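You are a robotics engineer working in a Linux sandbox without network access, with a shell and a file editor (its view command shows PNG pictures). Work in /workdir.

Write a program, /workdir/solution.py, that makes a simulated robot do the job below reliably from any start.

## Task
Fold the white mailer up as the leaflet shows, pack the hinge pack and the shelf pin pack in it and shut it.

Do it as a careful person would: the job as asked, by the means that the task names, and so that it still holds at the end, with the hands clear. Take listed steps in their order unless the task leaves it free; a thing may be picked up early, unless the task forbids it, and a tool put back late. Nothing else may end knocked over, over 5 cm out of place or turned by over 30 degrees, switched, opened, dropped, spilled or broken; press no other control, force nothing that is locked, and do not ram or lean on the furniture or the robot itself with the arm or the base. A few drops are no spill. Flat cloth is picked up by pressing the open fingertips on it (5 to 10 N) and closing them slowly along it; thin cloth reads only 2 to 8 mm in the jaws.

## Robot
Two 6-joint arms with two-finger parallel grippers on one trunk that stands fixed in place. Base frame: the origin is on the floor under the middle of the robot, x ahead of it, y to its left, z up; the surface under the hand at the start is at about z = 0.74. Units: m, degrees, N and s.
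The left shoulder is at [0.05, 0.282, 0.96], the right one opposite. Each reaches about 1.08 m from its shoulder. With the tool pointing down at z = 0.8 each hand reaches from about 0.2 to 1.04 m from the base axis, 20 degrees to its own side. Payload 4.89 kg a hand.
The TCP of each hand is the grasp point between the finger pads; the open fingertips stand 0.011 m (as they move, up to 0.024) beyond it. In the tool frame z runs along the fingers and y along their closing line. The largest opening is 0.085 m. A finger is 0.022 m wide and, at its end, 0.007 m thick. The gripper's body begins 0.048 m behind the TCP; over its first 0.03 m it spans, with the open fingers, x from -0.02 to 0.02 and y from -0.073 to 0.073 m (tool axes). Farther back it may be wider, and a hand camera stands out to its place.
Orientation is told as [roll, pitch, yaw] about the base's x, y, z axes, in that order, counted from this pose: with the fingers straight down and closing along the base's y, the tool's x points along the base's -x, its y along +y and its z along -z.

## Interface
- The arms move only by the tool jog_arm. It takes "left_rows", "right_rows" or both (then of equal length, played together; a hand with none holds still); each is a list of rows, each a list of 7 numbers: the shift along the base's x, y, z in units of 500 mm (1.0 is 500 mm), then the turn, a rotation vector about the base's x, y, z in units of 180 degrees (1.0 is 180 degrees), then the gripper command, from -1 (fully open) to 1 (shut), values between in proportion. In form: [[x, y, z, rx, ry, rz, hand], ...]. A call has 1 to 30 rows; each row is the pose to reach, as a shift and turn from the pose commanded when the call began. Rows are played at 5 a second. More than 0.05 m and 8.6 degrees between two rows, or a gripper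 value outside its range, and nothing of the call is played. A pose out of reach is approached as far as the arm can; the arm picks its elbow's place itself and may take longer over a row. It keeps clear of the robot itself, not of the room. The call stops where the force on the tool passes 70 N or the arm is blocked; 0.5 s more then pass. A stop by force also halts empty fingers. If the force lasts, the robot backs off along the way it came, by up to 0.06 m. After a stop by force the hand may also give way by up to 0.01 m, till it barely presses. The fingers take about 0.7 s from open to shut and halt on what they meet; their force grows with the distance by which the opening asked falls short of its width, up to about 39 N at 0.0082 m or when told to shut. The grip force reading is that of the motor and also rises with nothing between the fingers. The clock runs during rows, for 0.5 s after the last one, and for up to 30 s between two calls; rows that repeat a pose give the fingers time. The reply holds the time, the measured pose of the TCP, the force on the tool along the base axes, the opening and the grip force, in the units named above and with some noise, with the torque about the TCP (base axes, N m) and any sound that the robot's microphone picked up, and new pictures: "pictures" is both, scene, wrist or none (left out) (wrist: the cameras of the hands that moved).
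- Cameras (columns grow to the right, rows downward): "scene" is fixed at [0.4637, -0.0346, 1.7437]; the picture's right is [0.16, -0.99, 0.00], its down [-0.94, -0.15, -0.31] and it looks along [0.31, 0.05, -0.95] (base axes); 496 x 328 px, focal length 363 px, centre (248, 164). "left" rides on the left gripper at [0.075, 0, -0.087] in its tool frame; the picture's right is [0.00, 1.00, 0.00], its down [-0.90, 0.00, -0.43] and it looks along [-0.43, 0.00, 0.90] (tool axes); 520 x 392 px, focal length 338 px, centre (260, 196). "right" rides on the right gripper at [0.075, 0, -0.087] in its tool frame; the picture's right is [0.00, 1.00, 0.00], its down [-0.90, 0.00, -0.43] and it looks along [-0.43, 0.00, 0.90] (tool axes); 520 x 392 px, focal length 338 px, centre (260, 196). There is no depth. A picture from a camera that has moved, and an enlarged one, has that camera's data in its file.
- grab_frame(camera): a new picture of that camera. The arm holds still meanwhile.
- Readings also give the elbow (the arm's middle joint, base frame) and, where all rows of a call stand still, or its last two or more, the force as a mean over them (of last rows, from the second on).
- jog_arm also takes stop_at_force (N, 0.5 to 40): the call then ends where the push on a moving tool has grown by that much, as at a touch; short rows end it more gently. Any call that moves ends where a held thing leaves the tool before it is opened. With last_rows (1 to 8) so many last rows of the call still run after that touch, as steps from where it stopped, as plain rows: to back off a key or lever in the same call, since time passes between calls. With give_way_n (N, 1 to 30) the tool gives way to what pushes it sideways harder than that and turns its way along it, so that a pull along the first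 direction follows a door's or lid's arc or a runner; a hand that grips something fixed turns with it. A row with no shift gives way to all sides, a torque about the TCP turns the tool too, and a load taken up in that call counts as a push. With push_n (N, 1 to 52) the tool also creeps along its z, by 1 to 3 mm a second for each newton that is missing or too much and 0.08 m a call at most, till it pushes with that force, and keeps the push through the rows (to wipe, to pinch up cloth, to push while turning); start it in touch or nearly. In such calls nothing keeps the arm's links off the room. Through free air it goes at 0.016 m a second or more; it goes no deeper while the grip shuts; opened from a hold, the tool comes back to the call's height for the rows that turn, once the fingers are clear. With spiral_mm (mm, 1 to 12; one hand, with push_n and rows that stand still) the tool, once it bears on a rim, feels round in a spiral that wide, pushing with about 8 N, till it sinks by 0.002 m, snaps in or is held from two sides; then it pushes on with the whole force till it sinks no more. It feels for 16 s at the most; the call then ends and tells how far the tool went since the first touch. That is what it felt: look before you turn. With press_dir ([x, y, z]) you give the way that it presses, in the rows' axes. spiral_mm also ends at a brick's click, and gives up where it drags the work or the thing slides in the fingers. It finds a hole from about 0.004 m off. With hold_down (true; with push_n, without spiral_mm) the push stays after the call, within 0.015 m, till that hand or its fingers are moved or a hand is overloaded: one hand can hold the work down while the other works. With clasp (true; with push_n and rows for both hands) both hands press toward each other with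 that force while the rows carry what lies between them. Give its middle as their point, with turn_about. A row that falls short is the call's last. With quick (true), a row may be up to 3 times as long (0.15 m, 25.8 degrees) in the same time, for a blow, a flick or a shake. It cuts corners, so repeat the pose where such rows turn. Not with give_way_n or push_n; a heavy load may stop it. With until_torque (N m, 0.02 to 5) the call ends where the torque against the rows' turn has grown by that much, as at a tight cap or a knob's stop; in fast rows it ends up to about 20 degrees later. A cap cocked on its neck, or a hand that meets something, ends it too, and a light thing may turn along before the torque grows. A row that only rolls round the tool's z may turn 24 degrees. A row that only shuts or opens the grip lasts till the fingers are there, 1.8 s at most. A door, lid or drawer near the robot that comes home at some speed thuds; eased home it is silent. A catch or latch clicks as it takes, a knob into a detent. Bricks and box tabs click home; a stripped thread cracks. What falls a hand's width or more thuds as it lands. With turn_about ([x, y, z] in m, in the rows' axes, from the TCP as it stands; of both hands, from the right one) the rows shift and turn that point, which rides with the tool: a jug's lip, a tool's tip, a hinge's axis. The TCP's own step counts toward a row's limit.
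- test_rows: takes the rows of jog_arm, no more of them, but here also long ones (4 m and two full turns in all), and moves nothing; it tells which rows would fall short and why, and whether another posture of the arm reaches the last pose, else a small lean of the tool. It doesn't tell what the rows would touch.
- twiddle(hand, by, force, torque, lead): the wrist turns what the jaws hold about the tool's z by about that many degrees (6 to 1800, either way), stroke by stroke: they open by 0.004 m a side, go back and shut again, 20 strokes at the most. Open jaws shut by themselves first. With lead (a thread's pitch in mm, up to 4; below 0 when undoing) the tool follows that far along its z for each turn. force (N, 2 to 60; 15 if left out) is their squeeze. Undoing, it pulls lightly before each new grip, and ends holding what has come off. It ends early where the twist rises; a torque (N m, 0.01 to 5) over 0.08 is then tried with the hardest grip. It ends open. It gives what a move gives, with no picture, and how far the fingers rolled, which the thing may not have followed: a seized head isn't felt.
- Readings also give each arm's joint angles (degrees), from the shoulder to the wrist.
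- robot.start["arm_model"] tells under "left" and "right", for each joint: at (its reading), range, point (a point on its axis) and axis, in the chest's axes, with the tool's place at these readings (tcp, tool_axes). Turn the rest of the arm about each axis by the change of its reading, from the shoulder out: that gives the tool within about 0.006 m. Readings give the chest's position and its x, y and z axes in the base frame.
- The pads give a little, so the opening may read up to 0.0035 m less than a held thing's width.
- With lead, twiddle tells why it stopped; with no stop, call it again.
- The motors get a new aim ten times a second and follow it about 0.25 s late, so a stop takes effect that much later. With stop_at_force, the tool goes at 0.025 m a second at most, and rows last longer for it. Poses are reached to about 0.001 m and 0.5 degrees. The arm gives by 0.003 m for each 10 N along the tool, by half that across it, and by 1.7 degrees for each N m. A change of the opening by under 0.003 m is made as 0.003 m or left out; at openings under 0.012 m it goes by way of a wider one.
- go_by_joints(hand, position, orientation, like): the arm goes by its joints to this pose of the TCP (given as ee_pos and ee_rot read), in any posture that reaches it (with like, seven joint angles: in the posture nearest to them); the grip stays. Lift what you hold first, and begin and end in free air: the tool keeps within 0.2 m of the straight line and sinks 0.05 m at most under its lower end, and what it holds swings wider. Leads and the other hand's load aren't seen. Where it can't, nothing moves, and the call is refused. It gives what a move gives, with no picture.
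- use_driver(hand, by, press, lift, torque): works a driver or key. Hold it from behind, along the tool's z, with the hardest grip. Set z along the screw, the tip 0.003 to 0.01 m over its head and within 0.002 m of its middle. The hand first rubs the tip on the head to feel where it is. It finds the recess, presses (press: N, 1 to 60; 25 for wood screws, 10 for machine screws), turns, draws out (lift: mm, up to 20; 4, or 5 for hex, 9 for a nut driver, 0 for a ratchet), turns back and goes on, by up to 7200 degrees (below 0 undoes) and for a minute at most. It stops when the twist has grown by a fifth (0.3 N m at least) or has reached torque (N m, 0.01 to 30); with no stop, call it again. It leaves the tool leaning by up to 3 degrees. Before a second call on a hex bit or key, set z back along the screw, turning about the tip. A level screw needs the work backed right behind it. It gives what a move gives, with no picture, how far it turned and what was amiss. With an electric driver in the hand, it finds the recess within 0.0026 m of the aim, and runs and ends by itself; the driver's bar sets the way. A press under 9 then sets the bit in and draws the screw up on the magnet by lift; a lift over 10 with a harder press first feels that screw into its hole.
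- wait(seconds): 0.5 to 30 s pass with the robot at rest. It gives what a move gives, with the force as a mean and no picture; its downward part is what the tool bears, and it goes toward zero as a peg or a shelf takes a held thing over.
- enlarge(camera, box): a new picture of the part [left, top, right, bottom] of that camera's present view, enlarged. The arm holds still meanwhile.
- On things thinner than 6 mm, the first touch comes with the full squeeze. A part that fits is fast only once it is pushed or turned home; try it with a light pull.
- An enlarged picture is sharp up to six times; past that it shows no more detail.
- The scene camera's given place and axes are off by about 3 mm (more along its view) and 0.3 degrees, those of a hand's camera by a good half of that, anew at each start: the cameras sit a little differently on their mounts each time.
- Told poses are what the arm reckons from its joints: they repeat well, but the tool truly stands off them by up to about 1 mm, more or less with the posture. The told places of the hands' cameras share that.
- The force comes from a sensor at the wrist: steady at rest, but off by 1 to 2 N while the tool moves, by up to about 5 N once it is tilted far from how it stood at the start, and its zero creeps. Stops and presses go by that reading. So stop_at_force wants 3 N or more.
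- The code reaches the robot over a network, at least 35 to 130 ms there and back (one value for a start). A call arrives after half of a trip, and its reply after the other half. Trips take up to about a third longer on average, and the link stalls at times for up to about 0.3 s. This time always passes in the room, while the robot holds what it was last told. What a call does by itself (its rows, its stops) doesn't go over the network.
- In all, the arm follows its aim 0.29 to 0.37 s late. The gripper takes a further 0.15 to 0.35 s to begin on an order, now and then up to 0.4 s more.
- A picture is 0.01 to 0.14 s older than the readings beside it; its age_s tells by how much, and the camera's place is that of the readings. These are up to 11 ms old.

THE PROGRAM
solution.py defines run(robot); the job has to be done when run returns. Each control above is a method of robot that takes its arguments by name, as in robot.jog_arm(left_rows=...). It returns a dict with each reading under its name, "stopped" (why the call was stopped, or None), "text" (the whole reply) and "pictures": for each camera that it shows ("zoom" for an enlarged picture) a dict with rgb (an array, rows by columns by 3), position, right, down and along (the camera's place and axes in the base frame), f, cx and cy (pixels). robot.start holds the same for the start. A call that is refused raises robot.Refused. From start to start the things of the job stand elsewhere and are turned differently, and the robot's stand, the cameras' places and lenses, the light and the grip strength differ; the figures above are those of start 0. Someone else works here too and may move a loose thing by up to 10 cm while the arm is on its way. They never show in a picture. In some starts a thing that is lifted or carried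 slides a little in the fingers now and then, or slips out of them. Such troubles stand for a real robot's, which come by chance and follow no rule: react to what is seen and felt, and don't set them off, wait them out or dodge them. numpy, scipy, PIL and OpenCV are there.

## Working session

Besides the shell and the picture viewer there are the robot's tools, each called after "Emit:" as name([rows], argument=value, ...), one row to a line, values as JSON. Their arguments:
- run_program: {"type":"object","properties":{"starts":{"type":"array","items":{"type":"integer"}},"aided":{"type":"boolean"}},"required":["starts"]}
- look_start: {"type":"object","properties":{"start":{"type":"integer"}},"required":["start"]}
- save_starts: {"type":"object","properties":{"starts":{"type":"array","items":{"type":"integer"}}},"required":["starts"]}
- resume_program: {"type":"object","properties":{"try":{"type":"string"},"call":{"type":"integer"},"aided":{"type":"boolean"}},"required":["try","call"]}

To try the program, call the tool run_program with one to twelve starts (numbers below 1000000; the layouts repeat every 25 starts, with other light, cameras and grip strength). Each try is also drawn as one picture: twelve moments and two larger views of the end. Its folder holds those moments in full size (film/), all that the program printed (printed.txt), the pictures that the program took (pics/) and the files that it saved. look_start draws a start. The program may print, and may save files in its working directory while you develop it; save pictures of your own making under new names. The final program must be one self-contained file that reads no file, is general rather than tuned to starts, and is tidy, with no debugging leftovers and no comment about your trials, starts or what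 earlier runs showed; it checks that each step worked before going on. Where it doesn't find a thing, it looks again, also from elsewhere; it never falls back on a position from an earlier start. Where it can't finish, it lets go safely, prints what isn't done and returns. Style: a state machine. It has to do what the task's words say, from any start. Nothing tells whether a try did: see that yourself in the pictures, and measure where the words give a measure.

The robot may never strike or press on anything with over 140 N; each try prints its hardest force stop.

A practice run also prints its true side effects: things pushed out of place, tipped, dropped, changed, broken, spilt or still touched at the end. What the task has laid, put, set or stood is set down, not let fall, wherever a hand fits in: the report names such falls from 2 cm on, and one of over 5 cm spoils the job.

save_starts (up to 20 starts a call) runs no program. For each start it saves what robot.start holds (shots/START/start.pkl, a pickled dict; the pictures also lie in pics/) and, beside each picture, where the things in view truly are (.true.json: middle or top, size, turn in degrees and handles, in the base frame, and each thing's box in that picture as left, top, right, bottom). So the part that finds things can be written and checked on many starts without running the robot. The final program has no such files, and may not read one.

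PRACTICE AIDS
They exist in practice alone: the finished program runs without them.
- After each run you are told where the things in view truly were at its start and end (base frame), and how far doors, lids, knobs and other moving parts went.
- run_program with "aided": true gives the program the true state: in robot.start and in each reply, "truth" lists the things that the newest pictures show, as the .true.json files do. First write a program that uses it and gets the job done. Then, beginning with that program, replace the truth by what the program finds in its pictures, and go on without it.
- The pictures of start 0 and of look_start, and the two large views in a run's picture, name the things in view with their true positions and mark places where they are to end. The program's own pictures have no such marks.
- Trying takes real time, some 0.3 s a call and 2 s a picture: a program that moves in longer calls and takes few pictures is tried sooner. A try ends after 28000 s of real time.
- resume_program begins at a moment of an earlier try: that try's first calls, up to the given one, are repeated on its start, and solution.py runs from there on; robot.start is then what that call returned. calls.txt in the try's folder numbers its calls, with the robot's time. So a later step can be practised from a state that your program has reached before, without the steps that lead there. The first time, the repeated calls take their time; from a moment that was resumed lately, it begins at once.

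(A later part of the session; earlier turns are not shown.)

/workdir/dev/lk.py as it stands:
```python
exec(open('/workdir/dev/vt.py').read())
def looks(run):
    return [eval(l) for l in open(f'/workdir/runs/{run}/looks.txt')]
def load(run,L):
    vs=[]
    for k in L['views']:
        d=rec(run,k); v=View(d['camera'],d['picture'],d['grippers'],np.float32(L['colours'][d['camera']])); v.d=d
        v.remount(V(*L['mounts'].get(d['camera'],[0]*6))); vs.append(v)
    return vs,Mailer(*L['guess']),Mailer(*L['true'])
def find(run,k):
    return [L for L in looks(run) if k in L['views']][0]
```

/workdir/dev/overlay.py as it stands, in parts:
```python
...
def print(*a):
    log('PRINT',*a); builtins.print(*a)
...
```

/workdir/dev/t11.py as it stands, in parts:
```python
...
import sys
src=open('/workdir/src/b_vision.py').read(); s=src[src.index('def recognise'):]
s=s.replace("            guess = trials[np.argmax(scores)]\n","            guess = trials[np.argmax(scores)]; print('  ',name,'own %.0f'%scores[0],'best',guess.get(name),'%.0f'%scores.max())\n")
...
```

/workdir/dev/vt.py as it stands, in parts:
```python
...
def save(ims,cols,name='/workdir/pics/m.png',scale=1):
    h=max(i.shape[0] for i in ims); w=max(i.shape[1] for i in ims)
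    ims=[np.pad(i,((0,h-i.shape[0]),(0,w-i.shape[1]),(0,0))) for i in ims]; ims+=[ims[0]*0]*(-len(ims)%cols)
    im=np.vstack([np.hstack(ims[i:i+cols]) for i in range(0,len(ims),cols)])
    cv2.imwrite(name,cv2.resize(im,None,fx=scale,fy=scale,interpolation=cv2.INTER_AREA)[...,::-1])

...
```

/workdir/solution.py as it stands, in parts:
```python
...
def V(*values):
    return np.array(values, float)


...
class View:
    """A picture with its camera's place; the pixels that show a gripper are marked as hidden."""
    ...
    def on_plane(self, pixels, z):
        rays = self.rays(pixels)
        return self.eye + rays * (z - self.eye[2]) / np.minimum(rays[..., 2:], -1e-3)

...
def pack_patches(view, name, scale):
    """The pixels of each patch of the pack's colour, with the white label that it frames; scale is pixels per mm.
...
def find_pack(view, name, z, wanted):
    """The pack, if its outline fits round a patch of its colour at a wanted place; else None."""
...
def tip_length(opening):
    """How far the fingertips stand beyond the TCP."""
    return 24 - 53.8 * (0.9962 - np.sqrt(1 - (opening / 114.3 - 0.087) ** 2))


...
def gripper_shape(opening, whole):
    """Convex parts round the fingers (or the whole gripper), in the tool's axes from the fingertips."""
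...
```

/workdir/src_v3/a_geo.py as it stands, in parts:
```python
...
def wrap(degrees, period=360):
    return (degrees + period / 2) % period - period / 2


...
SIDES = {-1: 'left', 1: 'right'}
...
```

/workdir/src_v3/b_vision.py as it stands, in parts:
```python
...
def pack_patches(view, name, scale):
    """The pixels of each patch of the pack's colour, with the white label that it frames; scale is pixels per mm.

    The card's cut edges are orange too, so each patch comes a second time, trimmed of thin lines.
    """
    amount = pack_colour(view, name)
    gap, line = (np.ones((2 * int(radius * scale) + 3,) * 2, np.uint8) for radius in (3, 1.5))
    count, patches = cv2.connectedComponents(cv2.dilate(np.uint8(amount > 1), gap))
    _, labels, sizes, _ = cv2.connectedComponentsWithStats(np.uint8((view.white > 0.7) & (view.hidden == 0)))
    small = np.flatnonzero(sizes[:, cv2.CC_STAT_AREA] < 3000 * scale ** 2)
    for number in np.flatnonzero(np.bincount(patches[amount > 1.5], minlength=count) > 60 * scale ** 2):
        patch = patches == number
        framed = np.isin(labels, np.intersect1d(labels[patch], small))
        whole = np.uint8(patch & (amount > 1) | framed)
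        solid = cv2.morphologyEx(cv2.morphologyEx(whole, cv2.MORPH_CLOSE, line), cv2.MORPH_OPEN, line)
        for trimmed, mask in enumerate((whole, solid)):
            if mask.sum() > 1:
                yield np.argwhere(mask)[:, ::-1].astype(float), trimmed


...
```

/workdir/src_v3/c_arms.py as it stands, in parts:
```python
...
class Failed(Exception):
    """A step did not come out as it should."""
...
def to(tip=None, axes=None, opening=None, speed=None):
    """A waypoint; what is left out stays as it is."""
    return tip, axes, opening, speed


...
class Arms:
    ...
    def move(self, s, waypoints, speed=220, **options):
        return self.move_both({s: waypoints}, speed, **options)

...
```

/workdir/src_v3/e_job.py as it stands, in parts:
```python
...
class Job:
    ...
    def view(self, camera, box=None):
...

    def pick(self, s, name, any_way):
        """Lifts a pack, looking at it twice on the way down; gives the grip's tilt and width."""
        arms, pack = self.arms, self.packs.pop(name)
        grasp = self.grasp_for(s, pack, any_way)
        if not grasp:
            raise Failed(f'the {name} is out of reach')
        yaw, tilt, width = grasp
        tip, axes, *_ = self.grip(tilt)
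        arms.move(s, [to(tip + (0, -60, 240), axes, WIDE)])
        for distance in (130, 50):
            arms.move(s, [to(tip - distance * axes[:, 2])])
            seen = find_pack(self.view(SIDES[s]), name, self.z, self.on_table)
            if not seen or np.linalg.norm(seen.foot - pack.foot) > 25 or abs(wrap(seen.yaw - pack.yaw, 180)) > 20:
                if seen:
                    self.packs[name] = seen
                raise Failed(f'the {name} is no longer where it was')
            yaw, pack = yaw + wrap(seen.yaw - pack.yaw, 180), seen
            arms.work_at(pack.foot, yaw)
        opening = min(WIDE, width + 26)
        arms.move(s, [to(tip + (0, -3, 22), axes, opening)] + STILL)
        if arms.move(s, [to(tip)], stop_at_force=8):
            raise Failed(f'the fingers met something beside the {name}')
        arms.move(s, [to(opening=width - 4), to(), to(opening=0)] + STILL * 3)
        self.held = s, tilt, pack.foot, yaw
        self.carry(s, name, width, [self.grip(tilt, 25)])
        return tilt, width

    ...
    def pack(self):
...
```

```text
truly, at the end (base frame, m): white mailer middle [0.594, -0.014, 0.741], turned -92.0 degrees; hinge pack middle [0.599, 0.016, 0.752], turned 178.0 degrees; white mailer right wall top middle [0.59, -0.109, 0.794], turned to 91.5 degrees (shut 90.0, open 0.0); white mailer lid middle [0.594, -0.014, 0.792], turned to 91.3 degrees (shut 90.0, open 0.0); white mailer right lid wing middle [0.591, -0.099, 0.773], turned to 95.8 degrees (shut 90.0, open 0.0); white mailer right inner wall middle [0.591, -0.105, 0.769], turned to 87.8 degrees (shut 90.0, open 0.0); white mailer right outer wall middle [0.59, -0.112, 0.768], turned to 89.5 degrees (shut 90.0, open 0.0); white mailer left wall top middle [0.598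, 0.081, 0.794], turned to 92.2 degrees (shut 90.0, open 0.0); white mailer front wall middle [0.542, -0.012, 0.768], turned to 89.1 degrees (shut 90.0, open 0.0); white mailer tuck flap middle [0.545, -0.012, 0.767], turned to 88.2 degrees (shut 90.0, open 0.0); white mailer left front ear middle [0.568, 0.082, 0.767], turned to 89.4 degrees (shut 90.0, open 0.0); white mailer back wall middle [0.645, -0.016, 0.768], turned to 91.4 degrees (shut 90.0, open 0.0); white mailer left lid wing middle [0.598, 0.071, 0.773], turned to 95.9 degrees (shut 90.0, open 0.0); white mailer left inner wall middle [0.597, 0.078, 0.769], turned to 87.0 degrees (shut 90.0, open 0.0); white mailer left outer wall middle [0.598, 0.085, 0.768], turned to 89.5 degrees (shut 90.0, open 0.0)
truly, parts that move: white mailer left inner wall turns from 90 (shut) to 0 (open) degrees: 0 at the start, 0 to 108.9 on the way, 87 at the end; white mailer left wall top turns from 90 (shut) to 0 (open) degrees: 0 at the start, 0 to 99.2 on the way, 92.2 at the end; white mailer left back ear turns from 90 (shut) to 0 (open) degrees: 0 at the start, -6.4 to 160.6 on the way, 89.4 at the end; white mailer left lid wing turns from 90 (shut) to 0 (open) degrees: 0 at the start, 0 to 164 on the way, 95.9 at the end; white mailer left outer wall turns from 90 (shut) to 0 (open) degrees: -0 at the start, -0 to 90.5 on the way, 89.5 at the end; white mailer left front ear turns from 90 (shut) to 0 (open) degrees: -0 at the start, -39.5 to 166 on the way, 89.4 at the end; white mailer back wall turns from 90 (shut) to 0 (open) degrees: -0 at the start, -0 to 137.7 on the way, 91.4 at the end; white mailer lid turns from 90 (shut) to 0 (open) degrees: -0 at the start, -30.9 to 91.3 on the way, 91.3 at the end
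The mailer is folded, packed and shut.

start 1058: the program ran to its end; ended at 523 s after 244 calls; force stops 0; side effects: none; picture: runs/082_start1058/film.png
truly, at the start (base frame, m): white mailer middle [0.732, -0.091, 0.741], turned -68.0 degrees; hinge pack middle [0.882, 0.114, 0.749], turned -54.0 degrees; white mailer inside top [0.736, -0.09, 0.743], turned -68.0 degrees; shelf pin pack middle [0.764, -0.37, 0.749], turned 83.0 degrees; white mailer right front ear middle [0.704, -0.228, 0.741], turned to -0.0 degrees (shut 90.0, open 0.0); white mailer right inner wall middle [0.8, -0.262, 0.741], turned to 0.0 degrees (shut 90.0, open 0.0); white mailer right wall top middle [0.789, -0.235, 0.741], turned to -0.0 degrees (shut 90.0, open 0.0); white mailer right outer wall middle [0.778, -0.207, 0.741], turned to -0.0 degrees (shut 90.0, open 0.0); white mailer left inner wall middle [0.664, 0.08, 0.741], turned to 0.0 degrees (shut 90.0, open 0.0); white mailer left wall top middle [0.675, 0.053, 0.741], turned to -0.0 degrees (shut 90.0, open 0.0); white mailer right back ear middle [0.847, -0.172, 0.741], turned to 0.0 degrees (shut 90.0, open 0.0); white mailer front wall middle [0.66, -0.12, 0.741], turned to 0.0 degrees (shut 90.0, open 0.0); white mailer left outer wall middle [0.686, 0.025, 0.741], turned to -0.0 degrees (shut 90.0, open 0.0); white mailer left front ear middle [0.618, -0.011, 0.741], turned to -0.0 degrees (shut 90.0, open 0.0); white mailer left back ear middle [0.76, 0.046, 0.741], turned to 0.0 degrees (shut 90.0, open 0.0); white mailer back wall middle [0.805, -0.062, 0.741], turned to -0.0 degrees (shut 90.0, open 0.0)
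truly, at the end (base frame, m): white mailer middle [0.644, 0.009, 0.741], turned -90.0 degrees; white mailer right wall top middle [0.644, -0.087, 0.794], turned to 92.1 degrees (shut 90.0, open 0.0); white mailer lid middle [0.644, 0.009, 0.792], turned to 91.4 degrees (shut 90.0, open 0.0); white mailer right lid wing middle [0.644, -0.077, 0.773], turned to 92.7 degrees (shut 90.0, open 0.0); white mailer right inner wall middle [0.644, -0.083, 0.769], turned to 87.1 degrees (shut 90.0, open 0.0); white mailer right outer wall middle [0.644, -0.09, 0.768], turned to 89.5 degrees (shut 90.0, open 0.0); white mailer left wall top middle [0.644, 0.104, 0.794], turned to 93.8 degrees (shut 90.0, open 0.0); white mailer front wall middle [0.592, 0.009, 0.768], turned to 89.2 degrees (shut 90.0, open 0.0); white mailer tuck flap middle [0.595, 0.009, 0.767], turned to 88.1 degrees (shut 90.0, open 0.0); white mailer left front ear middle [0.614, 0.104, 0.767], turned to 89.4 degrees (shut 90.0, open 0.0); white mailer back wall middle [0.695, 0.009, 0.768], turned to 91.3 degrees (shut 90.0, open 0.0); white mailer left lid wing middle [0.644, 0.094, 0.773], turned to 96.3 degrees (shut 90.0, open 0.0); white mailer left inner wall middle [0.644, 0.1, 0.768], turned to 85.4 degrees (shut 90.0, open 0.0); white mailer left outer wall middle [0.644, 0.107, 0.768], turned to 89.5 degrees (shut 90.0, open 0.0)
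truly, parts that move: white mailer right front ear turns from 90 (shut) to 0 (open) degrees: -0 at the start, -38.9 to 163.8 on the way, 89.4 at the end; white mailer right inner wall turns from 90 (shut) to 0 (open) degrees: 0 at the start, 0 to 109.3 on the way, 87.1 at the end; white mailer right wall top turns from 90 (shut) to 0 (open) degrees: -0 at the start, -0 to 98.6 on the way, 92.1 at the end; white mailer right outer wall turns from 90 (shut) to 0 (open) degrees: -0 at the start, -0 to 90.5 on the way, 89.5 at the end; white mailer left inner wall turns from 90 (shut) to 0 (open) degrees: 0 at the start, 0 to 108.8 on the way, 85.4 at the end; white mailer left wall top turns from 90 (shut) to 0 (open) degrees: -0 at the start, -0 to 98.8 on the way, 93.8 at the end; white mailer right back ear turns from 90 (shut) to 0 (open) degrees: 0 at the start, -6.3 to 162 on the way, 89.4 at the end; white mailer front wall turns from 90 (shut) to 0 (open) degrees: 0 at the start, -2 to 149.4 on the way, 89.2 at the end
The mailer is folded, packed and shut.

start 1059: the program ran to its end; ended at 587 s after 263 calls; force stops 0; side effects: none; picture: runs/082_start1059/film.png
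truly, at the start (base frame, m): white mailer middle [0.766, 0.036, 0.741], turned 79.0 degrees; hinge pack middle [0.827, 0.521, 0.749], turned -104.0 degrees; white mailer inside top [0.762, 0.037, 0.743], turned 79.0 degrees; shelf pin pack middle [0.986, -0.082, 0.749], turned -33.0 degrees; white mailer left lid wing middle [0.593, -0.037, 0.741], turned to 0.0 degrees (shut 90.0, open 0.0); white mailer left back ear middle [0.668, -0.064, 0.741], turned to 0.0 degrees (shut 90.0, open 0.0); white mailer left inner wall middle [0.73, -0.144, 0.741], turned to 0.0 degrees (shut 90.0, open 0.0); white mailer left wall top middle [0.736, -0.115, 0.741], turned to 0.0 degrees (shut 90.0, open 0.0); white mailer lid middle [0.615, 0.067, 0.741], turned to -0.0 degrees (shut 90.0, open 0.0); white mailer left outer wall middle [0.742, -0.086, 0.741], turned to -0.0 degrees (shut 90.0, open 0.0); white mailer tuck flap middle [0.543, 0.081, 0.741], turned to -0.0 degrees (shut 90.0, open 0.0); white mailer back wall middle [0.69, 0.052, 0.741], turned to -0.0 degrees (shut 90.0, open 0.0); white mailer right lid wing middle [0.635, 0.171, 0.741], turned to 0.0 degrees (shut 90.0, open 0.0); white mailer right back ear middle [0.714, 0.166, 0.741], turned to 0.0 degrees (shut 90.0, open 0.0); white mailer left front ear middle [0.819, -0.093, 0.741], turned to -0.0 degrees (shut 90.0, open 0.0); white mailer right inner wall middle [0.802, 0.217, 0.741], turned to 0.0 degrees (shut 90.0, open 0.0)
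truly, at the end (base frame, m): white mailer middle [0.644, -0.002, 0.741], turned -94.0 degrees; hinge pack middle [0.649, 0.027, 0.752], turned 176.0 degrees; white mailer right wall top middle [0.638, -0.097, 0.794], turned to 92.0 degrees (shut 90.0, open 0.0); white mailer lid middle [0.644, -0.002, 0.792], turned to 91.2 degrees (shut 90.0, open 0.0); white mailer right lid wing middle [0.639, -0.087, 0.773], turned to 96.1 degrees (shut 90.0, open 0.0); white mailer right inner wall middle [0.638, -0.093, 0.769], turned to 87.2 degrees (shut 90.0, open 0.0); white mailer right outer wall middle [0.637, -0.1, 0.768], turned to 89.5 degrees (shut 90.0, open 0.0); white mailer left wall top middle [0.651, 0.093, 0.794], turned to 93.4 degrees (shut 90.0, open 0.0); white mailer front wall middle [0.592, 0.002, 0.768], turned to 89.0 degrees (shut 90.0, open 0.0); white mailer tuck flap middle [0.595, 0.001, 0.767], turned to 88.3 degrees (shut 90.0, open 0.0); white mailer left front ear middle [0.621, 0.095, 0.767], turned to 89.4 degrees (shut 90.0, open 0.0); white mailer back wall middle [0.695, -0.005, 0.768], turned to 91.4 degrees (shut 90.0, open 0.0); white mailer left lid wing middle [0.65, 0.083, 0.773], turned to 94.7 degrees (shut 90.0, open 0.0); white mailer left inner wall middle [0.65, 0.089, 0.768], turned to 85.9 degrees (shut 90.0, open 0.0); white mailer left outer wall middle [0.651, 0.096, 0.768], turned to 89.5 degrees (shut 90.0, open 0.0)
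truly, parts that move: white mailer left lid wing turns from 90 (shut) to 0 (open) degrees: 0 at the start, 0 to 162 on the way, 94.7 at the end; white mailer left back ear turns from 90 (shut) to 0 (open) degrees: 0 at the start, -7.1 to 162.2 on the way, 89.4 at the end; white mailer left inner wall turns from 90 (shut) to 0 (open) degrees: 0 at the start, 0 to 109 on the way, 85.9 at the end; white mailer left wall top turns from 90 (shut) to 0 (open) degrees: 0 at the start, 0 to 98.4 on the way, 93.4 at the end; white mailer lid turns from 90 (shut) to 0 (open) degrees: -0 at the start, -29.5 to 91.2 on the way, 91.2 at the end; white mailer left outer wall turns from 90 (shut) to 0 (open) degrees: -0 at the start, -0 to 90.5 on the way, 89.5 at the end; white mailer tuck flap turns from 90 (shut) to 0 (open) degrees: -0 at the start, -6.2 to 116 on the way, 88.3 at the end; white mailer back wall turns from 90 (shut) to 0 (open) degrees: -0 at the start, -0.1 to 138.1 on the way, 91.4 at the end
The mailer is folded, packed and shut.

start 1060: the program ran to its end; ended at 548 s after 256 calls; force stops 0; side effects: none; picture: runs/082_start1060/film.png
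truly, at the start (base frame, m): white mailer middle [0.719, 0.004, 0.741], turned 155.0 degrees; hinge pack middle [0.785, 0.171, 0.749], turned 74.0 degrees; white mailer inside top [0.717, 0.001, 0.743], turned 155.0 degrees; shelf pin pack middle [0.896, -0.317, 0.749], turned -169.0 degrees; white mailer right front ear middle [0.646, 0.124, 0.741], turned to -0.0 degrees (shut 90.0, open 0.0); white mailer right inner wall middle [0.553, 0.083, 0.741], turned to -0.0 degrees (shut 90.0, open 0.0); white mailer right wall top middle [0.579, 0.071, 0.741], turned to -0.0 degrees (shut 90.0, open 0.0); white mailer right outer wall middle [0.606, 0.058, 0.741], turned to -0.0 degrees (shut 90.0, open 0.0); white mailer front wall middle [0.753, 0.074, 0.741], turned to 0.0 degrees (shut 90.0, open 0.0); white mailer right back ear middle [0.58, -0.015, 0.741], turned to 0.0 degrees (shut 90.0, open 0.0); white mailer back wall middle [0.686, -0.066, 0.741], turned to -0.0 degrees (shut 90.0, open 0.0); white mailer right lid wing middle [0.557, -0.09, 0.741], turned to 0.0 degrees (shut 90.0, open 0.0)
truly, at the end (base frame, m): white mailer middle [0.648, -0.003, 0.741], turned -94.0 degrees; shelf pin pack middle [0.652, -0.032, 0.752], turned 176.0 degrees; white mailer right wall top middle [0.642, -0.098, 0.794], turned to 91.6 degrees (shut 90.0, open 0.0); white mailer lid middle [0.649, -0.003, 0.792], turned to 91.3 degrees (shut 90.0, open 0.0); white mailer right lid wing middle [0.644, -0.088, 0.773], turned to 95.0 degrees (shut 90.0, open 0.0); white mailer right inner wall middle [0.643, -0.094, 0.769], turned to 87.6 degrees (shut 90.0, open 0.0); white mailer right outer wall middle [0.642, -0.101, 0.768], turned to 89.5 degrees (shut 90.0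, open 0.0); white mailer left wall top middle [0.654, 0.092, 0.794], turned to 93.2 degrees (shut 90.0, open 0.0); white mailer front wall middle [0.597, 0.0, 0.768], turned to 89.1 degrees (shut 90.0, open 0.0); white mailer tuck flap middle [0.6, 0.0, 0.767], turned to 88.2 degrees (shut 90.0, open 0.0); white mailer left front ear middle [0.625, 0.094, 0.767], turned to 89.4 degrees (shut 90.0, open 0.0); white mailer back wall middle [0.699, -0.006, 0.768], turned to 91.4 degrees (shut 90.0, open 0.0); white mailer left lid wing middle [0.654, 0.082, 0.773], turned to 95.2 degrees (shut 90.0, open 0.0); white mailer left inner wall middle [0.654, 0.088, 0.768], turned to 86.0 degrees (shut 90.0, open 0.0); white mailer left outer wall middle [0.655, 0.095, 0.768], turned to 89.5 degrees (shut 90.0, open 0.0)
truly, parts that move: white mailer right front ear turns from 90 (shut) to 0 (open) degrees: -0 at the start, -32.6 to 166.6 on the way, 89.4 at the end; white mailer right inner wall turns from 90 (shut) to 0 (open) degrees: -0 at the start, -0 to 108.1 on the way, 87.6 at the end; white mailer right wall top turns from 90 (shut) to 0 (open) degrees: -0 at the start, -0 to 98.8 on the way, 91.6 at the end; white mailer right outer wall turns from 90 (shut) to 0 (open) degrees: -0 at the start, -0 to 90.5 on the way, 89.5 at the end; white mailer front wall turns from 90 (shut) to 0 (open) degrees: 0 at the start, -2.2 to 148 on the way, 89.1 at the end; white mailer right back ear turns from 90 (shut) to 0 (open) degrees: 0 at the start, -5.8 to 160.7 on the way, 89.4 at the end; white mailer back wall turns from 90 (shut) to 0 (open) degrees: -0 at the start, -0 to 137.5 on the way, 91.4 at the end; white mailer right lid wing turns from 90 (shut) to 0 (open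) degrees: 0 at the start, 0 to 162.5 on the way, 95 at the end
The mailer is folded, packed and shut.

start 1061: the program ran to its end; ended at 604 s after 284 calls; force stops 0; side effects: none; picture: runs/082_start1061/film.png
truly, at the start (base frame, m): white mailer middle [0.734, -0.09, 0.741], turned 118.0 degrees; hinge pack middle [0.693, 0.184, 0.749], turned -161.0 degrees; white mailer inside top [0.731, -0.092, 0.743], turned 118.0 degrees; shelf pin pack middle [0.791, -0.346, 0.749], turned -9.0 degrees; white mailer left lid wing middle [0.647, -0.256, 0.741], turned to 0.0 degrees (shut 90.0, open 0.0); white mailer left back ear middle [0.722, -0.229, 0.741], turned to 0.0 degrees (shut 90.0, open 0.0); white mailer right inner wall middle [0.648, 0.072, 0.741], turned to 0.0 degrees (shut 90.0, open 0.0); white mailer left inner wall middle [0.821, -0.252, 0.741], turned to -0.0 degrees (shut 90.0, open 0.0); white mailer right wall top middle [0.661, 0.047, 0.741], turned to 0.0 degrees (shut 90.0, open 0.0); white mailer left wall top middle [0.807, -0.227, 0.741], turned to -0.0 degrees (shut 90.0, open 0.0); white mailer left outer wall middle [0.793, -0.2, 0.741], turned to -0.0 degrees (shut 90.0, open 0.0); white mailer right outer wall middle [0.675, 0.02, 0.741], turned to -0.0 degrees (shut 90.0, open 0.0); white mailer right back ear middle [0.612, -0.022, 0.741], turned to 0.0 degrees (shut 90.0, open 0.0); white mailer tuck flap middle [0.534, -0.197, 0.741], turned to -0.0 degrees (shut 90.0, open 0.0); white mailer lid middle [0.598, -0.162, 0.741], turned to -0.0 degrees (shut 90.0, open 0.0); white mailer right front ear middle [0.747, 0.05, 0.741], turned to -0.0 degrees (shut 90.0, open 0.0)
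truly, at the end (base frame, m): white mailer middle [0.641, 0.003, 0.741], turned -93.0 degrees; shelf pin pack middle [0.642, -0.025, 0.752], turned -4.0 degrees; white mailer right wall top middle [0.636, -0.092, 0.795], turned to 86.2 degrees (shut 90.0, open 0.0); white mailer lid middle [0.642, 0.003, 0.792], turned to 91.3 degrees (shut 90.0, open 0.0); white mailer right lid wing middle [0.637, -0.082, 0.773], turned to 95.6 degrees (shut 90.0, open 0.0); white mailer right inner wall middle [0.636, -0.088, 0.769], turned to 93.0 degrees (shut 90.0, open 0.0); white mailer right outer wall middle [0.636, -0.095, 0.768], turned to 89.5 degrees (shut 90.0, open 0.0); white mailer left wall top middle [0.647, 0.098, 0.794], turned to 92.8 degrees (shut 90.0, open 0.0); white mailer front wall middle [0.59, 0.006, 0.768], turned to 89.2 degrees (shut 90.0, open 0.0); white mailer tuck flap middle [0.593, 0.006, 0.767], turned to 88.2 degrees (shut 90.0, open 0.0); white mailer left front ear middle [0.618, 0.1, 0.767], turned to 89.4 degrees (shut 90.0, open 0.0); white mailer back wall middle [0.692, 0.0, 0.768], turned to 91.3 degrees (shut 90.0, open 0.0); white mailer left lid wing middle [0.647, 0.088, 0.773], turned to 97.1 degrees (shut 90.0, open 0.0); white mailer left inner wall middle [0.647, 0.095, 0.768], turned to 86.4 degrees (shut 90.0, open 0.0); white mailer left outer wall middle [0.647, 0.102, 0.768], turned to 89.5 degrees (shut 90.0, open 0.0)
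truly, parts that move: white mailer left lid wing turns from 90 (shut) to 0 (open) degrees: 0 at the start, 0 to 166.8 on the way, 97.1 at the end; white mailer left back ear turns from 90 (shut) to 0 (open) degrees: 0 at the start, -7 to 163.4 on the way, 89.4 at the end; white mailer right inner wall turns from 90 (shut) to 0 (open) degrees: 0 at the start, 0 to 108.8 on the way, 93 at the end; white mailer left inner wall turns from 90 (shut) to 0 (open) degrees: -0 at the start, -0 to 108.9 on the way, 86.4 at the end; white mailer right wall top turns from 90 (shut) to 0 (open) degrees: 0 at the start, 0 to 99.2 on the way, 86.2 at the end; white mailer left wall top turns from 90 (shut) to 0 (open) degrees: -0 at the start, -0 to 98.9 on the way, 92.8 at the end; white mailer left outer wall turns from 90 (shut) to 0 (open) degrees: -0 at the start, -0 to 90.5 on the way, 89.5 at the end; white mailer right outer wall turns from 90 (shut) to 0 (open) degrees: -0 at the start, -0 to 90.5 on the way, 89.5 at the end
The mailer is folded, packed and shut.

start 1062: the program ran to its end; ended at 587 s after 266 calls; force stops 0; side effects: none; picture: runs/082_start1062/film.png
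truly, at the start (base frame, m): white mailer middle [0.885, -0.054, 0.741], turned 96.0 degrees; hinge pack middle [0.834, 0.224, 0.749], turned 30.0 degrees; white mailer inside top [0.881, -0.054, 0.743], turned 96.0 degrees; shelf pin pack middle [0.883, -0.341, 0.749], turned -64.0 degrees; white mailer right lid wing middle [0.72, 0.035, 0.741], turned to 0.0 degrees (shut 90.0, open 0.0); white mailer right back ear middle [0.797, 0.055, 0.741], turned to 0.0 degrees (shut 90.0, open 0.0); white mailer tuck flap middle [0.66, -0.078, 0.741], turned to -0.0 degrees (shut 90.0, open 0.0); white mailer right inner wall middle [0.866, 0.129, 0.741], turned to 0.0 degrees (shut 90.0, open 0.0)
truly, at the end (base frame, m): white mailer middle [0.765, -0.004, 0.741], turned -89.0 degrees; white mailer right wall top middle [0.767, -0.099, 0.794], turned to 91.5 degrees (shut 90.0, open 0.0); white mailer lid middle [0.766, -0.004, 0.792], turned to 91.4 degrees (shut 90.0, open 0.0); white mailer right lid wing middle [0.767, -0.09, 0.773], turned to 94.4 degrees (shut 90.0, open 0.0); white mailer right inner wall middle [0.766, -0.096, 0.769], turned to 87.7 degrees (shut 90.0, open 0.0); white mailer right outer wall middle [0.767, -0.103, 0.768], turned to 89.5 degrees (shut 90.0, open 0.0); white mailer left wall top middle [0.764, 0.091, 0.794], turned to 93.1 degrees (shut 90.0, open 0.0); white mailer front wall middle [0.713, -0.005, 0.768], turned to 89.2 degrees (shut 90.0, open 0.0); white mailer tuck flap middle [0.716, -0.005, 0.767], turned to 88.1 degrees (shut 90.0, open 0.0); white mailer left front ear middle [0.735, 0.091, 0.767], turned to 89.4 degrees (shut 90.0, open 0.0); white mailer back wall middle [0.816, -0.003, 0.768], turned to 91.3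 degrees (shut 90.0, open 0.0); white mailer left lid wing middle [0.765, 0.081, 0.773], turned to 96.5 degrees (shut 90.0, open 0.0); white mailer left inner wall middle [0.764, 0.087, 0.768], turned to 86.1 degrees (shut 90.0, open 0.0); white mailer left outer wall middle [0.764, 0.094, 0.768], turned to 89.5 degrees (shut 90.0, open 0.0)
truly, parts that move: white mailer right lid wing turns from 90 (shut) to 0 (open) degrees: 0 at the start, 0 to 161.3 on the way, 94.4 at the end; white mailer right back ear turns from 90 (shut) to 0 (open) degrees: 0 at the start, -5.9 to 160 on the way, 89.4 at the end; white mailer tuck flap turns from 90 (shut) to 0 (open) degrees: -0 at the start, -4.3 to 118.7 on the way, 88.1 at the end; white mailer right inner wall turns from 90 (shut) to 0 (open) degrees: 0 at the start, 0 to 109.1 on the way, 87.7 at the end; white mailer left inner wall turns from 90 (shut) to 0 (open) degrees: -0 at the start, -0 to 109.3 on the way, 86.1 at the end; white mailer left wall top turns from 90 (shut) to 0 (open) degrees: -0 at the start, -0 to 98.9 on the way, 93.1 at the end; white mailer left back ear turns from 90 (shut) to 0 (open) degrees: 0 at the start, -5.9 to 162.5 on the way, 89.4 at the end; white mailer left lid wing turns from 90 (shut) to 0 (open) degrees: 0 at the start, 0 to 164.9 on the way, 96.5 at the end
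The mailer is folded, packed and shut.

start 1063: the program ran to its end; ended at 527 s after 250 calls; force stops 0; side effects: none; picture: runs/082_start1063/film.png
truly, at the start (base frame, m): white mailer middle [0.737, 0.029, 0.741], turned -81.0 degrees; hinge pack middle [0.849, 0.255, 0.749], turned 135.0 degrees; white mailer inside top [0.741, 0.03, 0.743], turned -81.0 degrees; shelf pin pack middle [0.965, -0.186, 0.749], turned 160.0 degrees; white mailer left front ear middle [0.644, 0.133, 0.741], turned to -0.0 degrees (shut 90.0, open 0.0); white mailer left inner wall middle [0.709, 0.211, 0.741], turned to 0.0 degrees (shut 90.0, open 0.0); white mailer left wall top middle [0.714, 0.182, 0.741], turned to -0.0 degrees (shut 90.0, open 0.0); white mailer left outer wall middle [0.718, 0.152, 0.741], turned to -0.0 degrees (shut 90.0, open 0.0); white mailer right front ear middle [0.679, -0.099, 0.741], turned to -0.0 degrees (shut 90.0, open 0.0); white mailer right inner wall middle [0.765, -0.153, 0.741], turned to 0.0 degrees (shut 90.0, open 0.0); white mailer front wall middle [0.66, 0.017, 0.741], turned to 0.0 degrees (shut 90.0, open 0.0); white mailer right wall top middle [0.761, -0.124, 0.741], turned to -0.0 degrees (shut 90.0, open 0.0); white mailer right outer wall middle [0.756, -0.095, 0.741], turned to -0.0 degrees (shut 90.0, open 0.0); white mailer left back ear middle [0.795, 0.156, 0.741], turned to 0.0 degrees (shut 90.0, open 0.0)
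truly, at the end (base frame, m): white mailer middle [0.695, -0.001, 0.741], turned -88.0 degrees; shelf pin pack middle [0.699, -0.031, 0.752], turned -178.0 degrees; white mailer right wall top middle [0.699, -0.097, 0.794], turned to 92.0 degrees (shut 90.0, open 0.0); white mailer lid middle [0.695, -0.001, 0.792], turned to 91.2 degrees (shut 90.0, open 0.0); white mailer right lid wing middle [0.699, -0.087, 0.773], turned to 94.4 degrees (shut 90.0, open 0.0); white mailer right inner wall middle [0.698, -0.093, 0.769], turned to 87.2 degrees (shut 90.0, open 0.0); white mailer right outer wall middle [0.699, -0.1, 0.768], turned to 89.5 degrees (shut 90.0, open 0.0); white mailer left wall top middle [0.691, 0.094, 0.794], turned to 93.7 degrees (shut 90.0, open 0.0); white mailer front wall middle [0.643, -0.003, 0.768], turned to 89.0 degrees (shut 90.0, open 0.0); white mailer tuck flap middle [0.646, -0.003, 0.767], turned to 88.3 degrees (shut 90.0, open 0.0); white mailer left front ear middle [0.662, 0.093, 0.767], turned to 89.4 degrees (shut 90.0, open 0.0); white mailer back wall middle [0.746, 0.001, 0.768], turned to 91.4 degrees (shut 90.0, open 0.0); white mailer left lid wing middle [0.692, 0.084, 0.773], turned to 96.1 degrees (shut 90.0, open 0.0); white mailer left inner wall middle [0.691, 0.09, 0.768], turned to 85.5 degrees (shut 90.0, open 0.0); white mailer left outer wall middle [0.691, 0.097, 0.768], turned to 89.5 degrees (shut 90.0, open 0.0)
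truly, parts that move: white mailer left front ear turns from 90 (shut) to 0 (open) degrees: -0 at the start, -34.8 to 163.7 on the way, 89.4 at the end; white mailer left inner wall turns from 90 (shut) to 0 (open) degrees: 0 at the start, 0 to 109.4 on the way, 85.5 at the end; white mailer left wall top turns from 90 (shut) to 0 (open) degrees: -0 at the start, -0 to 98.4 on the way, 93.7 at the end; white mailer left outer wall turns from 90 (shut) to 0 (open) degrees: -0 at the start, -0 to 90.5 on the way, 89.5 at the end; white mailer right front ear turns from 90 (shut) to 0 (open) degrees: -0 at the start, -34.8 to 162.8 on the way, 89.4 at the end; white mailer right inner wall turns from 90 (shut) to 0 (open) degrees: 0 at the start, 0 to 109.5 on the way, 87.2 at the end; white mailer front wall turns from 90 (shut) to 0 (open) degrees: 0 at the start, -2.3 to 148.5 on the way, 89 at the end; white mailer right wall top turns from 90 (shut) to 0 (open) degrees: -0 at the start, -0 to 98.4 on the way, 92 at the end
The mailer is folded, packed and shut.
```

```bash
cd /workdir && sed -n 1,45p runs/082_start1054/calls.txt | cut -c1-100 | tr '\n' ';'; echo; ls runs/082_start1054/pics | grep png | head -40 | tr '\n' ' '; cat mont.py
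```

```text
1 2.3 s jog_arm;2 2.4 s grab_frame;3 6.3 s jog_arm;4 6.3 s grab_frame;5 6.4 s grab_frame;6 8.6 s jog_arm;7 8.7 s grab_frame;8 8.8 s enlarge;9 9.0 s enlarge;10 9.1 s enlarge;11 9.2 s enlarge;12 9.3 s enlarge;13 9.4 s enlarge;14 10.4 s jog_arm;15 10.5 s grab_frame;16 10.6 s enlarge;17 10.7 s enlarge;18 10.8 s enlarge;19 10.9 s enlarge;20 11.0 s enlarge;21 11.1 s enlarge;22 13.0 s jog_arm;23 13.1 s grab_frame;24 13.2 s grab_frame;25 14.9 s jog_arm;26 15.0 s grab_frame;27 15.1 s grab_frame;28 15.3 s test_rows;29 15.4 s test_rows;30 18.3 s jog_arm;31 19.6 s jog_arm;32 19.7 s grab_frame;33 20.9 s jog_arm;34 20.9 s grab_frame;35 22.1 s jog_arm;36 23.7 s jog_arm;37 26.5 s jog_arm;38 29.1 s jog_arm;39 33.4 s jog_arm;40 33.5 s grab_frame;41 33.6 s enlarge;42 33.7 s enlarge;43 33.8 s enlarge;44 34.0 s test_rows;45 37.5 s jog_arm;
000_left.png 000_right.png 000_scene.png 002_scene.png 004_left.png 005_right.png 008_scene.png 009_zoom.png 010_zoom.png 011_zoom.png 012_zoom.png 013_zoom.png 014_zoom.png 016_scene.png 017_zoom.png 018_zoom.png 019_zoom.png 020_zoom.png 021_zoom.png 022_zoom.png 024_left.png 025_right.png 027_left.png 028_right.png 034_right.png 036_right.png 044_scene.png 045_zoom.png 046_zoom.png 047_zoom.png 052_right.png 054_right.png 058_scene.png 059_zoom.png 060_zoom.png 061_zoom.png 066_right.png 068_right.png 072_scene.png 073_zoom.png import sys,glob
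from PIL import Image, ImageDraw
# usage: mont.py out cols scale files...
out,cols,sc=sys.argv[1],int(sys.argv[2]),float(sys.argv[3]); fs=sys.argv[4:]
ims=[Image.open(f).convert('RGB') for f in fs]
W=int(max(i.size[0] for i in ims)*sc); H=int(max(i.size[1] for i in ims)*sc)
M=Image.new('RGB',(W*cols,H*((len(ims)+cols-1)//cols)))
for k,(im,f) in enumerate(zip(ims,fs)):
    im=im.resize((int(im.size[0]*sc),int(im.size[1]*sc)),Image.LANCZOS); d=ImageDraw.Draw(im); d.rectangle((0,0,100,11),fill=0); d.text((1,0),f.split('/')[-1][:-4],fill=(255,255,0))
    M.paste(im,((k%cols)*W,(k//cols)*H))
M.save(out)
```

```bash
cd /workdir && P=runs/082_start1054/pics; python3 mont.py pics/m.png 3 1 $P/034_right.png $P/036_right.png $P/047_zoom.png $P/052_right.png $P/054_right.png $P/068_right.png; ls dev; sed -n 1,40p dev/s5.py
```

```text
acc.py
b0.py
b1.py
chk.py
drop.py
dry.py
e1.py
e10.py
e11.py
e12.py
e13.py
e14.py
e15.py
e16.py
e17.py
e18.py
e19.py
e2.py
e3.py
e4.py
e5.py
e6.py
e7.py
e8.py
e9.py
lib.py
lk.py
model.py
overlay.py
s1.py
s2.py
s3.py
s4.py
s5.py
s6.py
s7.py
st.py
steps.py
t1.py
t10.py
t11.py
t12.py
t13.py
t14.py
t15.py
t2.py
t3.py
t4.py
t5.py
t6.py
t7.py
t8.py
t9.py
tr.py
vis.py
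vt.py
x.py
x1.py
exec(open('/workdir/dev/st.py').read())
new=pack_patches
exec(re.search(r'def pack_patches.*?\n\n\n',open('/workdir/src_v2/b_vision.py').read(),re.S).group(0)); old=lambda *a,f=pack_patches:[(x,0) for x in f(*a)]
def one(run):
    global pack_patches
    Ls=looks(run); cols=Ls[0]['colours']; seen={k for L in Ls for k in L['views']}; out=[]
    n=len(glob.glob(f'/workdir/runs/{run}/**/v*.pkl',recursive=True))
    for k in range(2,n+1):
        d=rec(run,k)
        if k in seen or d['camera']=='scene' and d['control']!='enlarge': continue
        for kind in sys.argv[1].split(','):
            p,c=changed(d['picture'],cols[d['camera']],kind,k); v=View(d['camera'],p,d['grippers'],c)
            for name in PACKS:
                t=d['known'].get(name); r=[]
                if t is None: continue
                for pack_patches in (old,new):
                    q=find_pack(v,name,740,lambda x,y:np.hypot(x-1000*t['centre'][0],y-1000*t['centre'][1])<150)
                    r.append(-1 if q is None else max(np.hypot(*(q.foot[:2]-1000*V(*t['centre'][:2]))),abs(wrap(q.yaw-t['yaw'],180))))
                out.append((kind,run,k,name,*r))
    return out
with Pool(2) as p: R=[x for r in p.map(one,runs(sys.argv[2:]),1) for x in r]
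A=np.array([r[4:] for r in R]); both=(A>=0).all(1); print(len(A),(A>=0).sum(0),np.percentile(A[both],[50,90,99,100],axis=0).T)
for r in R:
    if (r[4]<0)!=(r[5]<0) or abs(r[4]-r[5])>2.5: print(*r[:4],V(*r[4:]))
```

View /workdir/pics/m.png

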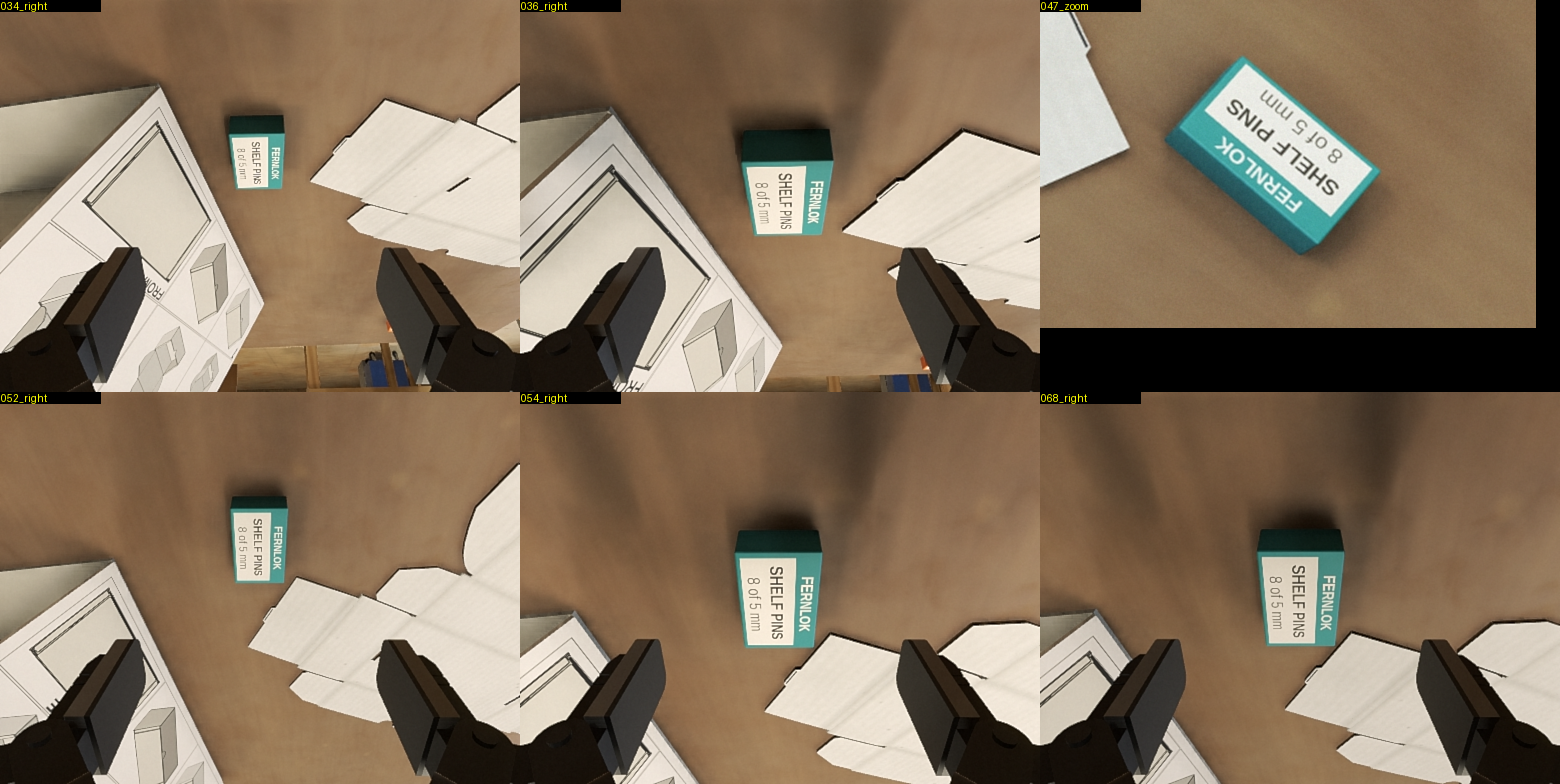

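```bash
cd /workdir && cat runs/082_start1054/pics/054_right.json | head -c 600; echo; cat dev/st.py; cat > dev/u1.py <<'E'
import json,sys
from PIL import Image
exec(open('/workdir/solution.py').read())
P='/workdir/runs/082_start1054/pics/'
def load(n,colour=None,opening=85):
    j=json.load(open(P+n+'.json')); print({k:j[k] for k in list(j)[:12]}) if 0 else 0
    p=dict(j); p['rgb']=np.array(Image.open(P+n+'.png').convert('RGB'))
    return p
p=load('054_right'); print(p.keys())
E
python3 dev/u1.py
```

```text
{"position": [0.8972, -0.3043, 0.8709], "right": [-0.9935, 0.1132, -0.001], "down": [0.0857, 0.7577, 0.647], "along": [0.0741, 0.6428, -0.7624], "f": 338.4, "cx": 260.0, "cy": 196.0, "age_s": 0.114}
exec(open('/workdir/dev/lk.py').read())
import sys,os
from multiprocessing import Pool
KINDS={'same':(None,0,0),'bright':((235,203,162),0,1),'dark':((105,84,60),0,1.3),'warm':((180,114,64),0.5,2),'cold':((140,130,112),0.5,2),'blur':(None,1.1,3),'hot':((232,165,100),0.5,1),'icy':((200,190,165),0.5,1)}
def changed(picture,colour,kind,seed=0):
    target,blur,noise=KINDS[kind]; p=dict(picture); rgb=p['rgb'].astype(np.float32); colour=np.float32(colour)
    gain=np.float32(target)/colour if target else 1
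    if blur: rgb=cv2.GaussianBlur(rgb,(0,0),blur)
    rgb=rgb*gain+np.random.default_rng(seed).normal(0,noise,rgb.shape)
    p['rgb']=np.clip(rgb,0,255).astype(np.uint8); return p,colour*gain
def sload(run,L,kind):
    vs=[]
    for k in L['views']:
        d=rec(run,k); p,c=changed(d['picture'],L['colours'][d['camera']],kind,k); v=View(d['camera'],p,d['grippers'],c); v.d=d
        v.remount(V(*L['mounts'].get(d['camera'],[0]*6))); vs.append(v)
    return vs,Mailer(*L['guess']),Mailer(*L['true'])
def runs(patterns): return [os.path.basename(r) for p in patterns for r in sorted(glob.glob('/workdir/runs/'+p+'*')) if os.path.exists(r+'/looks.txt')]
dict_keys(['position', 'right', 'down', 'along', 'f', 'cx', 'cy', 'age_s', 'rgb'])
```

```bash
cd /workdir && cat > dev/u1.py <<'E'
import json,sys
from PIL import Image
exec(open(sys.argv[1] if len(sys.argv)>1 else '/workdir/solution.py').read())
P='/workdir/runs/082_start1054/pics/'
def load(n,colour=None,opening=85):
    p=json.load(open(P+n+'.json')); p['rgb']=np.array(Image.open(P+n+'.png').convert('RGB'))
    y=V(*p['right']); z=-0.43*V(*p['down'])*-1+0.9*V(*p['along']); z/=np.linalg.norm(z); x=np.cross(y,z); axes=np.column_stack([x,y,z])
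    tcp=1000*V(*p['position'])-axes@V(75,0,-87); tip=tcp+z*tip_length(opening)
    return View('right',p,[tip+part@axes.T for part in gripper_shape(opening,False)],colour)
c=load('005_right',opening=0).table_colour
out=[]
for n in ('052_right','054_right','068_right'):
    v=load(n,c); name='shelf pin pack'
    scale=v.f/np.linalg.norm(v.on_plane(v.centre*(1,.7),740)-v.eye)
    q=find_pack(v,name,740,lambda x,y:True); print(n,q and (q.foot.round(1),round(q.yaw%180,1),q.size))
    im=v.rgb.copy(); im[v.hidden>0]*=0.5
    for px,tr in pack_patches(v,name,scale):
        if not tr: px=px.astype(int); im[px[:,1],px[:,0],0]=255; im[px[:,1],px[:,0],1:]*=0.5
    out.append(im)
Image.fromarray(np.uint8(np.hstack(out))).save('/workdir/pics/m.png')
E
python3 dev/u1.py
```

```text
052_right (array([ 909.6, -196.9,  740. ]), np.float64(83.5), array([60., 36., 18.]))
054_right None
068_right None
```

View /workdir/pics/m.png

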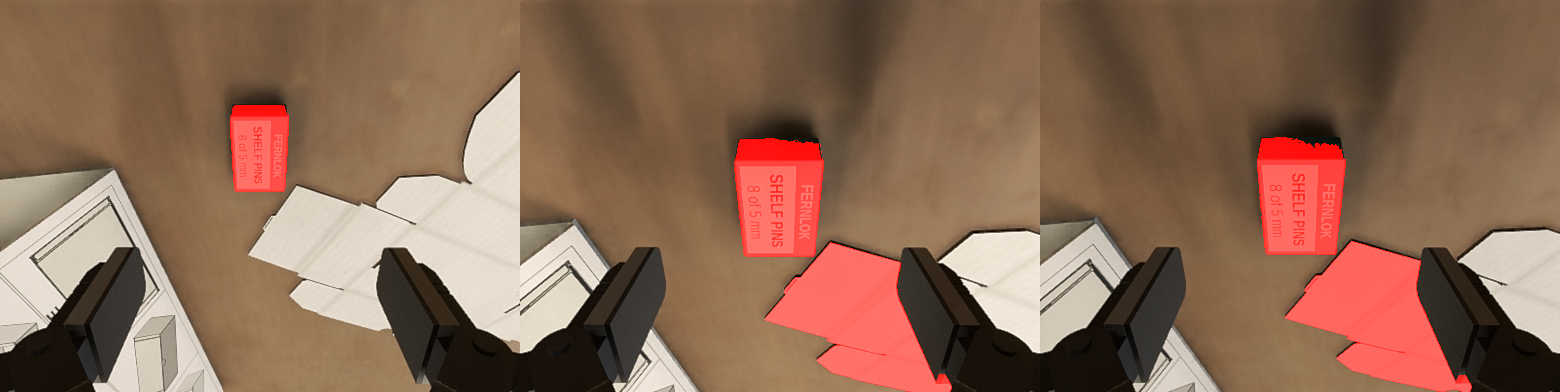

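```bash
cd /workdir && python3 - <<'E'
p='src/b_vision.py'; s=open(p).read()
old=s[s.index("    _, labels, sizes, _ = cv2.connectedComponentsWithStats"):s.index("        solid = cv2.morphologyEx")]
new='''    _, labels = cv2.connectedComponents(np.uint8((view.white > 0.7) & (view.hidden == 0)))
    areas = np.bincount(labels.ravel())
    for number in np.flatnonzero(np.bincount(patches[amount > 1.5], minlength=count) > 60 * scale ** 2):
        patch = patches == number
        framed = (areas < 3000 * scale ** 2) & (np.bincount(labels[patch], minlength=len(areas)) > 0.08 * areas)
        whole = np.uint8(patch & (amount > 1) | framed[labels])
'''
s=s.replace(old,new); open(p,'w').write(s)
p='src/e_job.py'; s=open(p).read()
old=s[s.index("        for distance in (130, 50):"):s.index("            yaw, pack = yaw + wrap(seen.yaw")]
new='''        for distances in ((130, 165), (50, 90, 130)):
            seen = self.sight(s, name, [to(tip - distance * axes[:, 2]) for distance in distances])
            if np.linalg.norm(seen.foot - pack.foot) > 25 or abs(wrap(seen.yaw - pack.yaw, 180)) > 20:
                self.packs[name] = seen
                raise Failed(f'the {name} is no longer where it was')
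'''
s=s.replace(old,new)
s=s.replace('''    def pick(self, s, name, any_way):
''','''    def sight(self, s, name, waypoints):
        """The pack as hand s sees it from the first of these waypoints that shows it."""
        for waypoint in waypoints:
            self.arms.move(s, [waypoint])
            seen = find_pack(self.view(SIDES[s]), name, self.z, self.on_table)
            if seen:
                return seen
        raise Failed(f'the {name} is not seen under the hand')

    def pick(self, s, name, any_way):
''')
open(p,'w').write(s)
E
./mk.sh; python3 dev/u1.py; sed -i "s#src_v2/b_vision.py').read(),re.S).group(0)); old=lambda \*a,f=pack_patches:\[(x,0) for x in f(\*a)\]#src_v3/b_vision.py').read(),re.S).group(0)); old=pack_patches#" dev/s5.py; head -3 dev/s5.py; cat dev/lk.py | head -12; ls runs/*/looks.txt | cut -d/ -f2 | cut -c1-3 | uniq -c | tr '\n' ' '
```

```text
052_right (array([ 909.6, -196.9,  740. ]), np.float64(83.5), array([60., 36., 18.]))
054_right (array([ 910. , -196.7,  740. ]), np.float64(83.6), array([60., 36., 18.]))
068_right (array([ 910.1, -196.1,  740. ]), np.float64(83.8), array([60., 36., 18.]))
exec(open('/workdir/dev/st.py').read())
new=pack_patches
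exec(re.search(r'def pack_patches.*?\n\n\n',open('/workdir/src_v3/b_vision.py').read(),re.S).group(0)); old=pack_patches
exec(open('/workdir/dev/vt.py').read())
def looks(run):
    return [eval(l) for l in open(f'/workdir/runs/{run}/looks.txt')]
def load(run,L):
    vs=[]
    for k in L['views']:
        d=rec(run,k); v=View(d['camera'],d['picture'],d['grippers'],np.float32(L['colours'][d['camera']])); v.d=d
        v.remount(V(*L['mounts'].get(d['camera'],[0]*6))); vs.append(v)
    return vs,Mailer(*L['guess']),Mailer(*L['true'])
def find(run,k):
    return [L for L in looks(run) if k in L['views']][0]
      3 042       6 043       6 046       1 048       1 050       1 051       1 052       1 053       1 054       1 055       1 056       1 058       4 059       1 060       1 061       6 062       1 063       1 064       6 065       6 066       7 067       8 068       2 070       1 074       1 075       1 076       1 077       1 078       1 079       1 080 
```

```bash
cd /workdir && time python3 dev/s5.py same,blur 062 065 066 067 068 070 2>&1 | tail -40
```

```text
2344 [835 834] [[ 2.3  4.9 12.7 27. ]
 [ 2.3  4.9 12.7 27. ]]
blur 062_start5 2 hinge pack [ 4.9 -1. ]
real	1m8.924s
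user	2m8.924s
sys	0m1.311s
```

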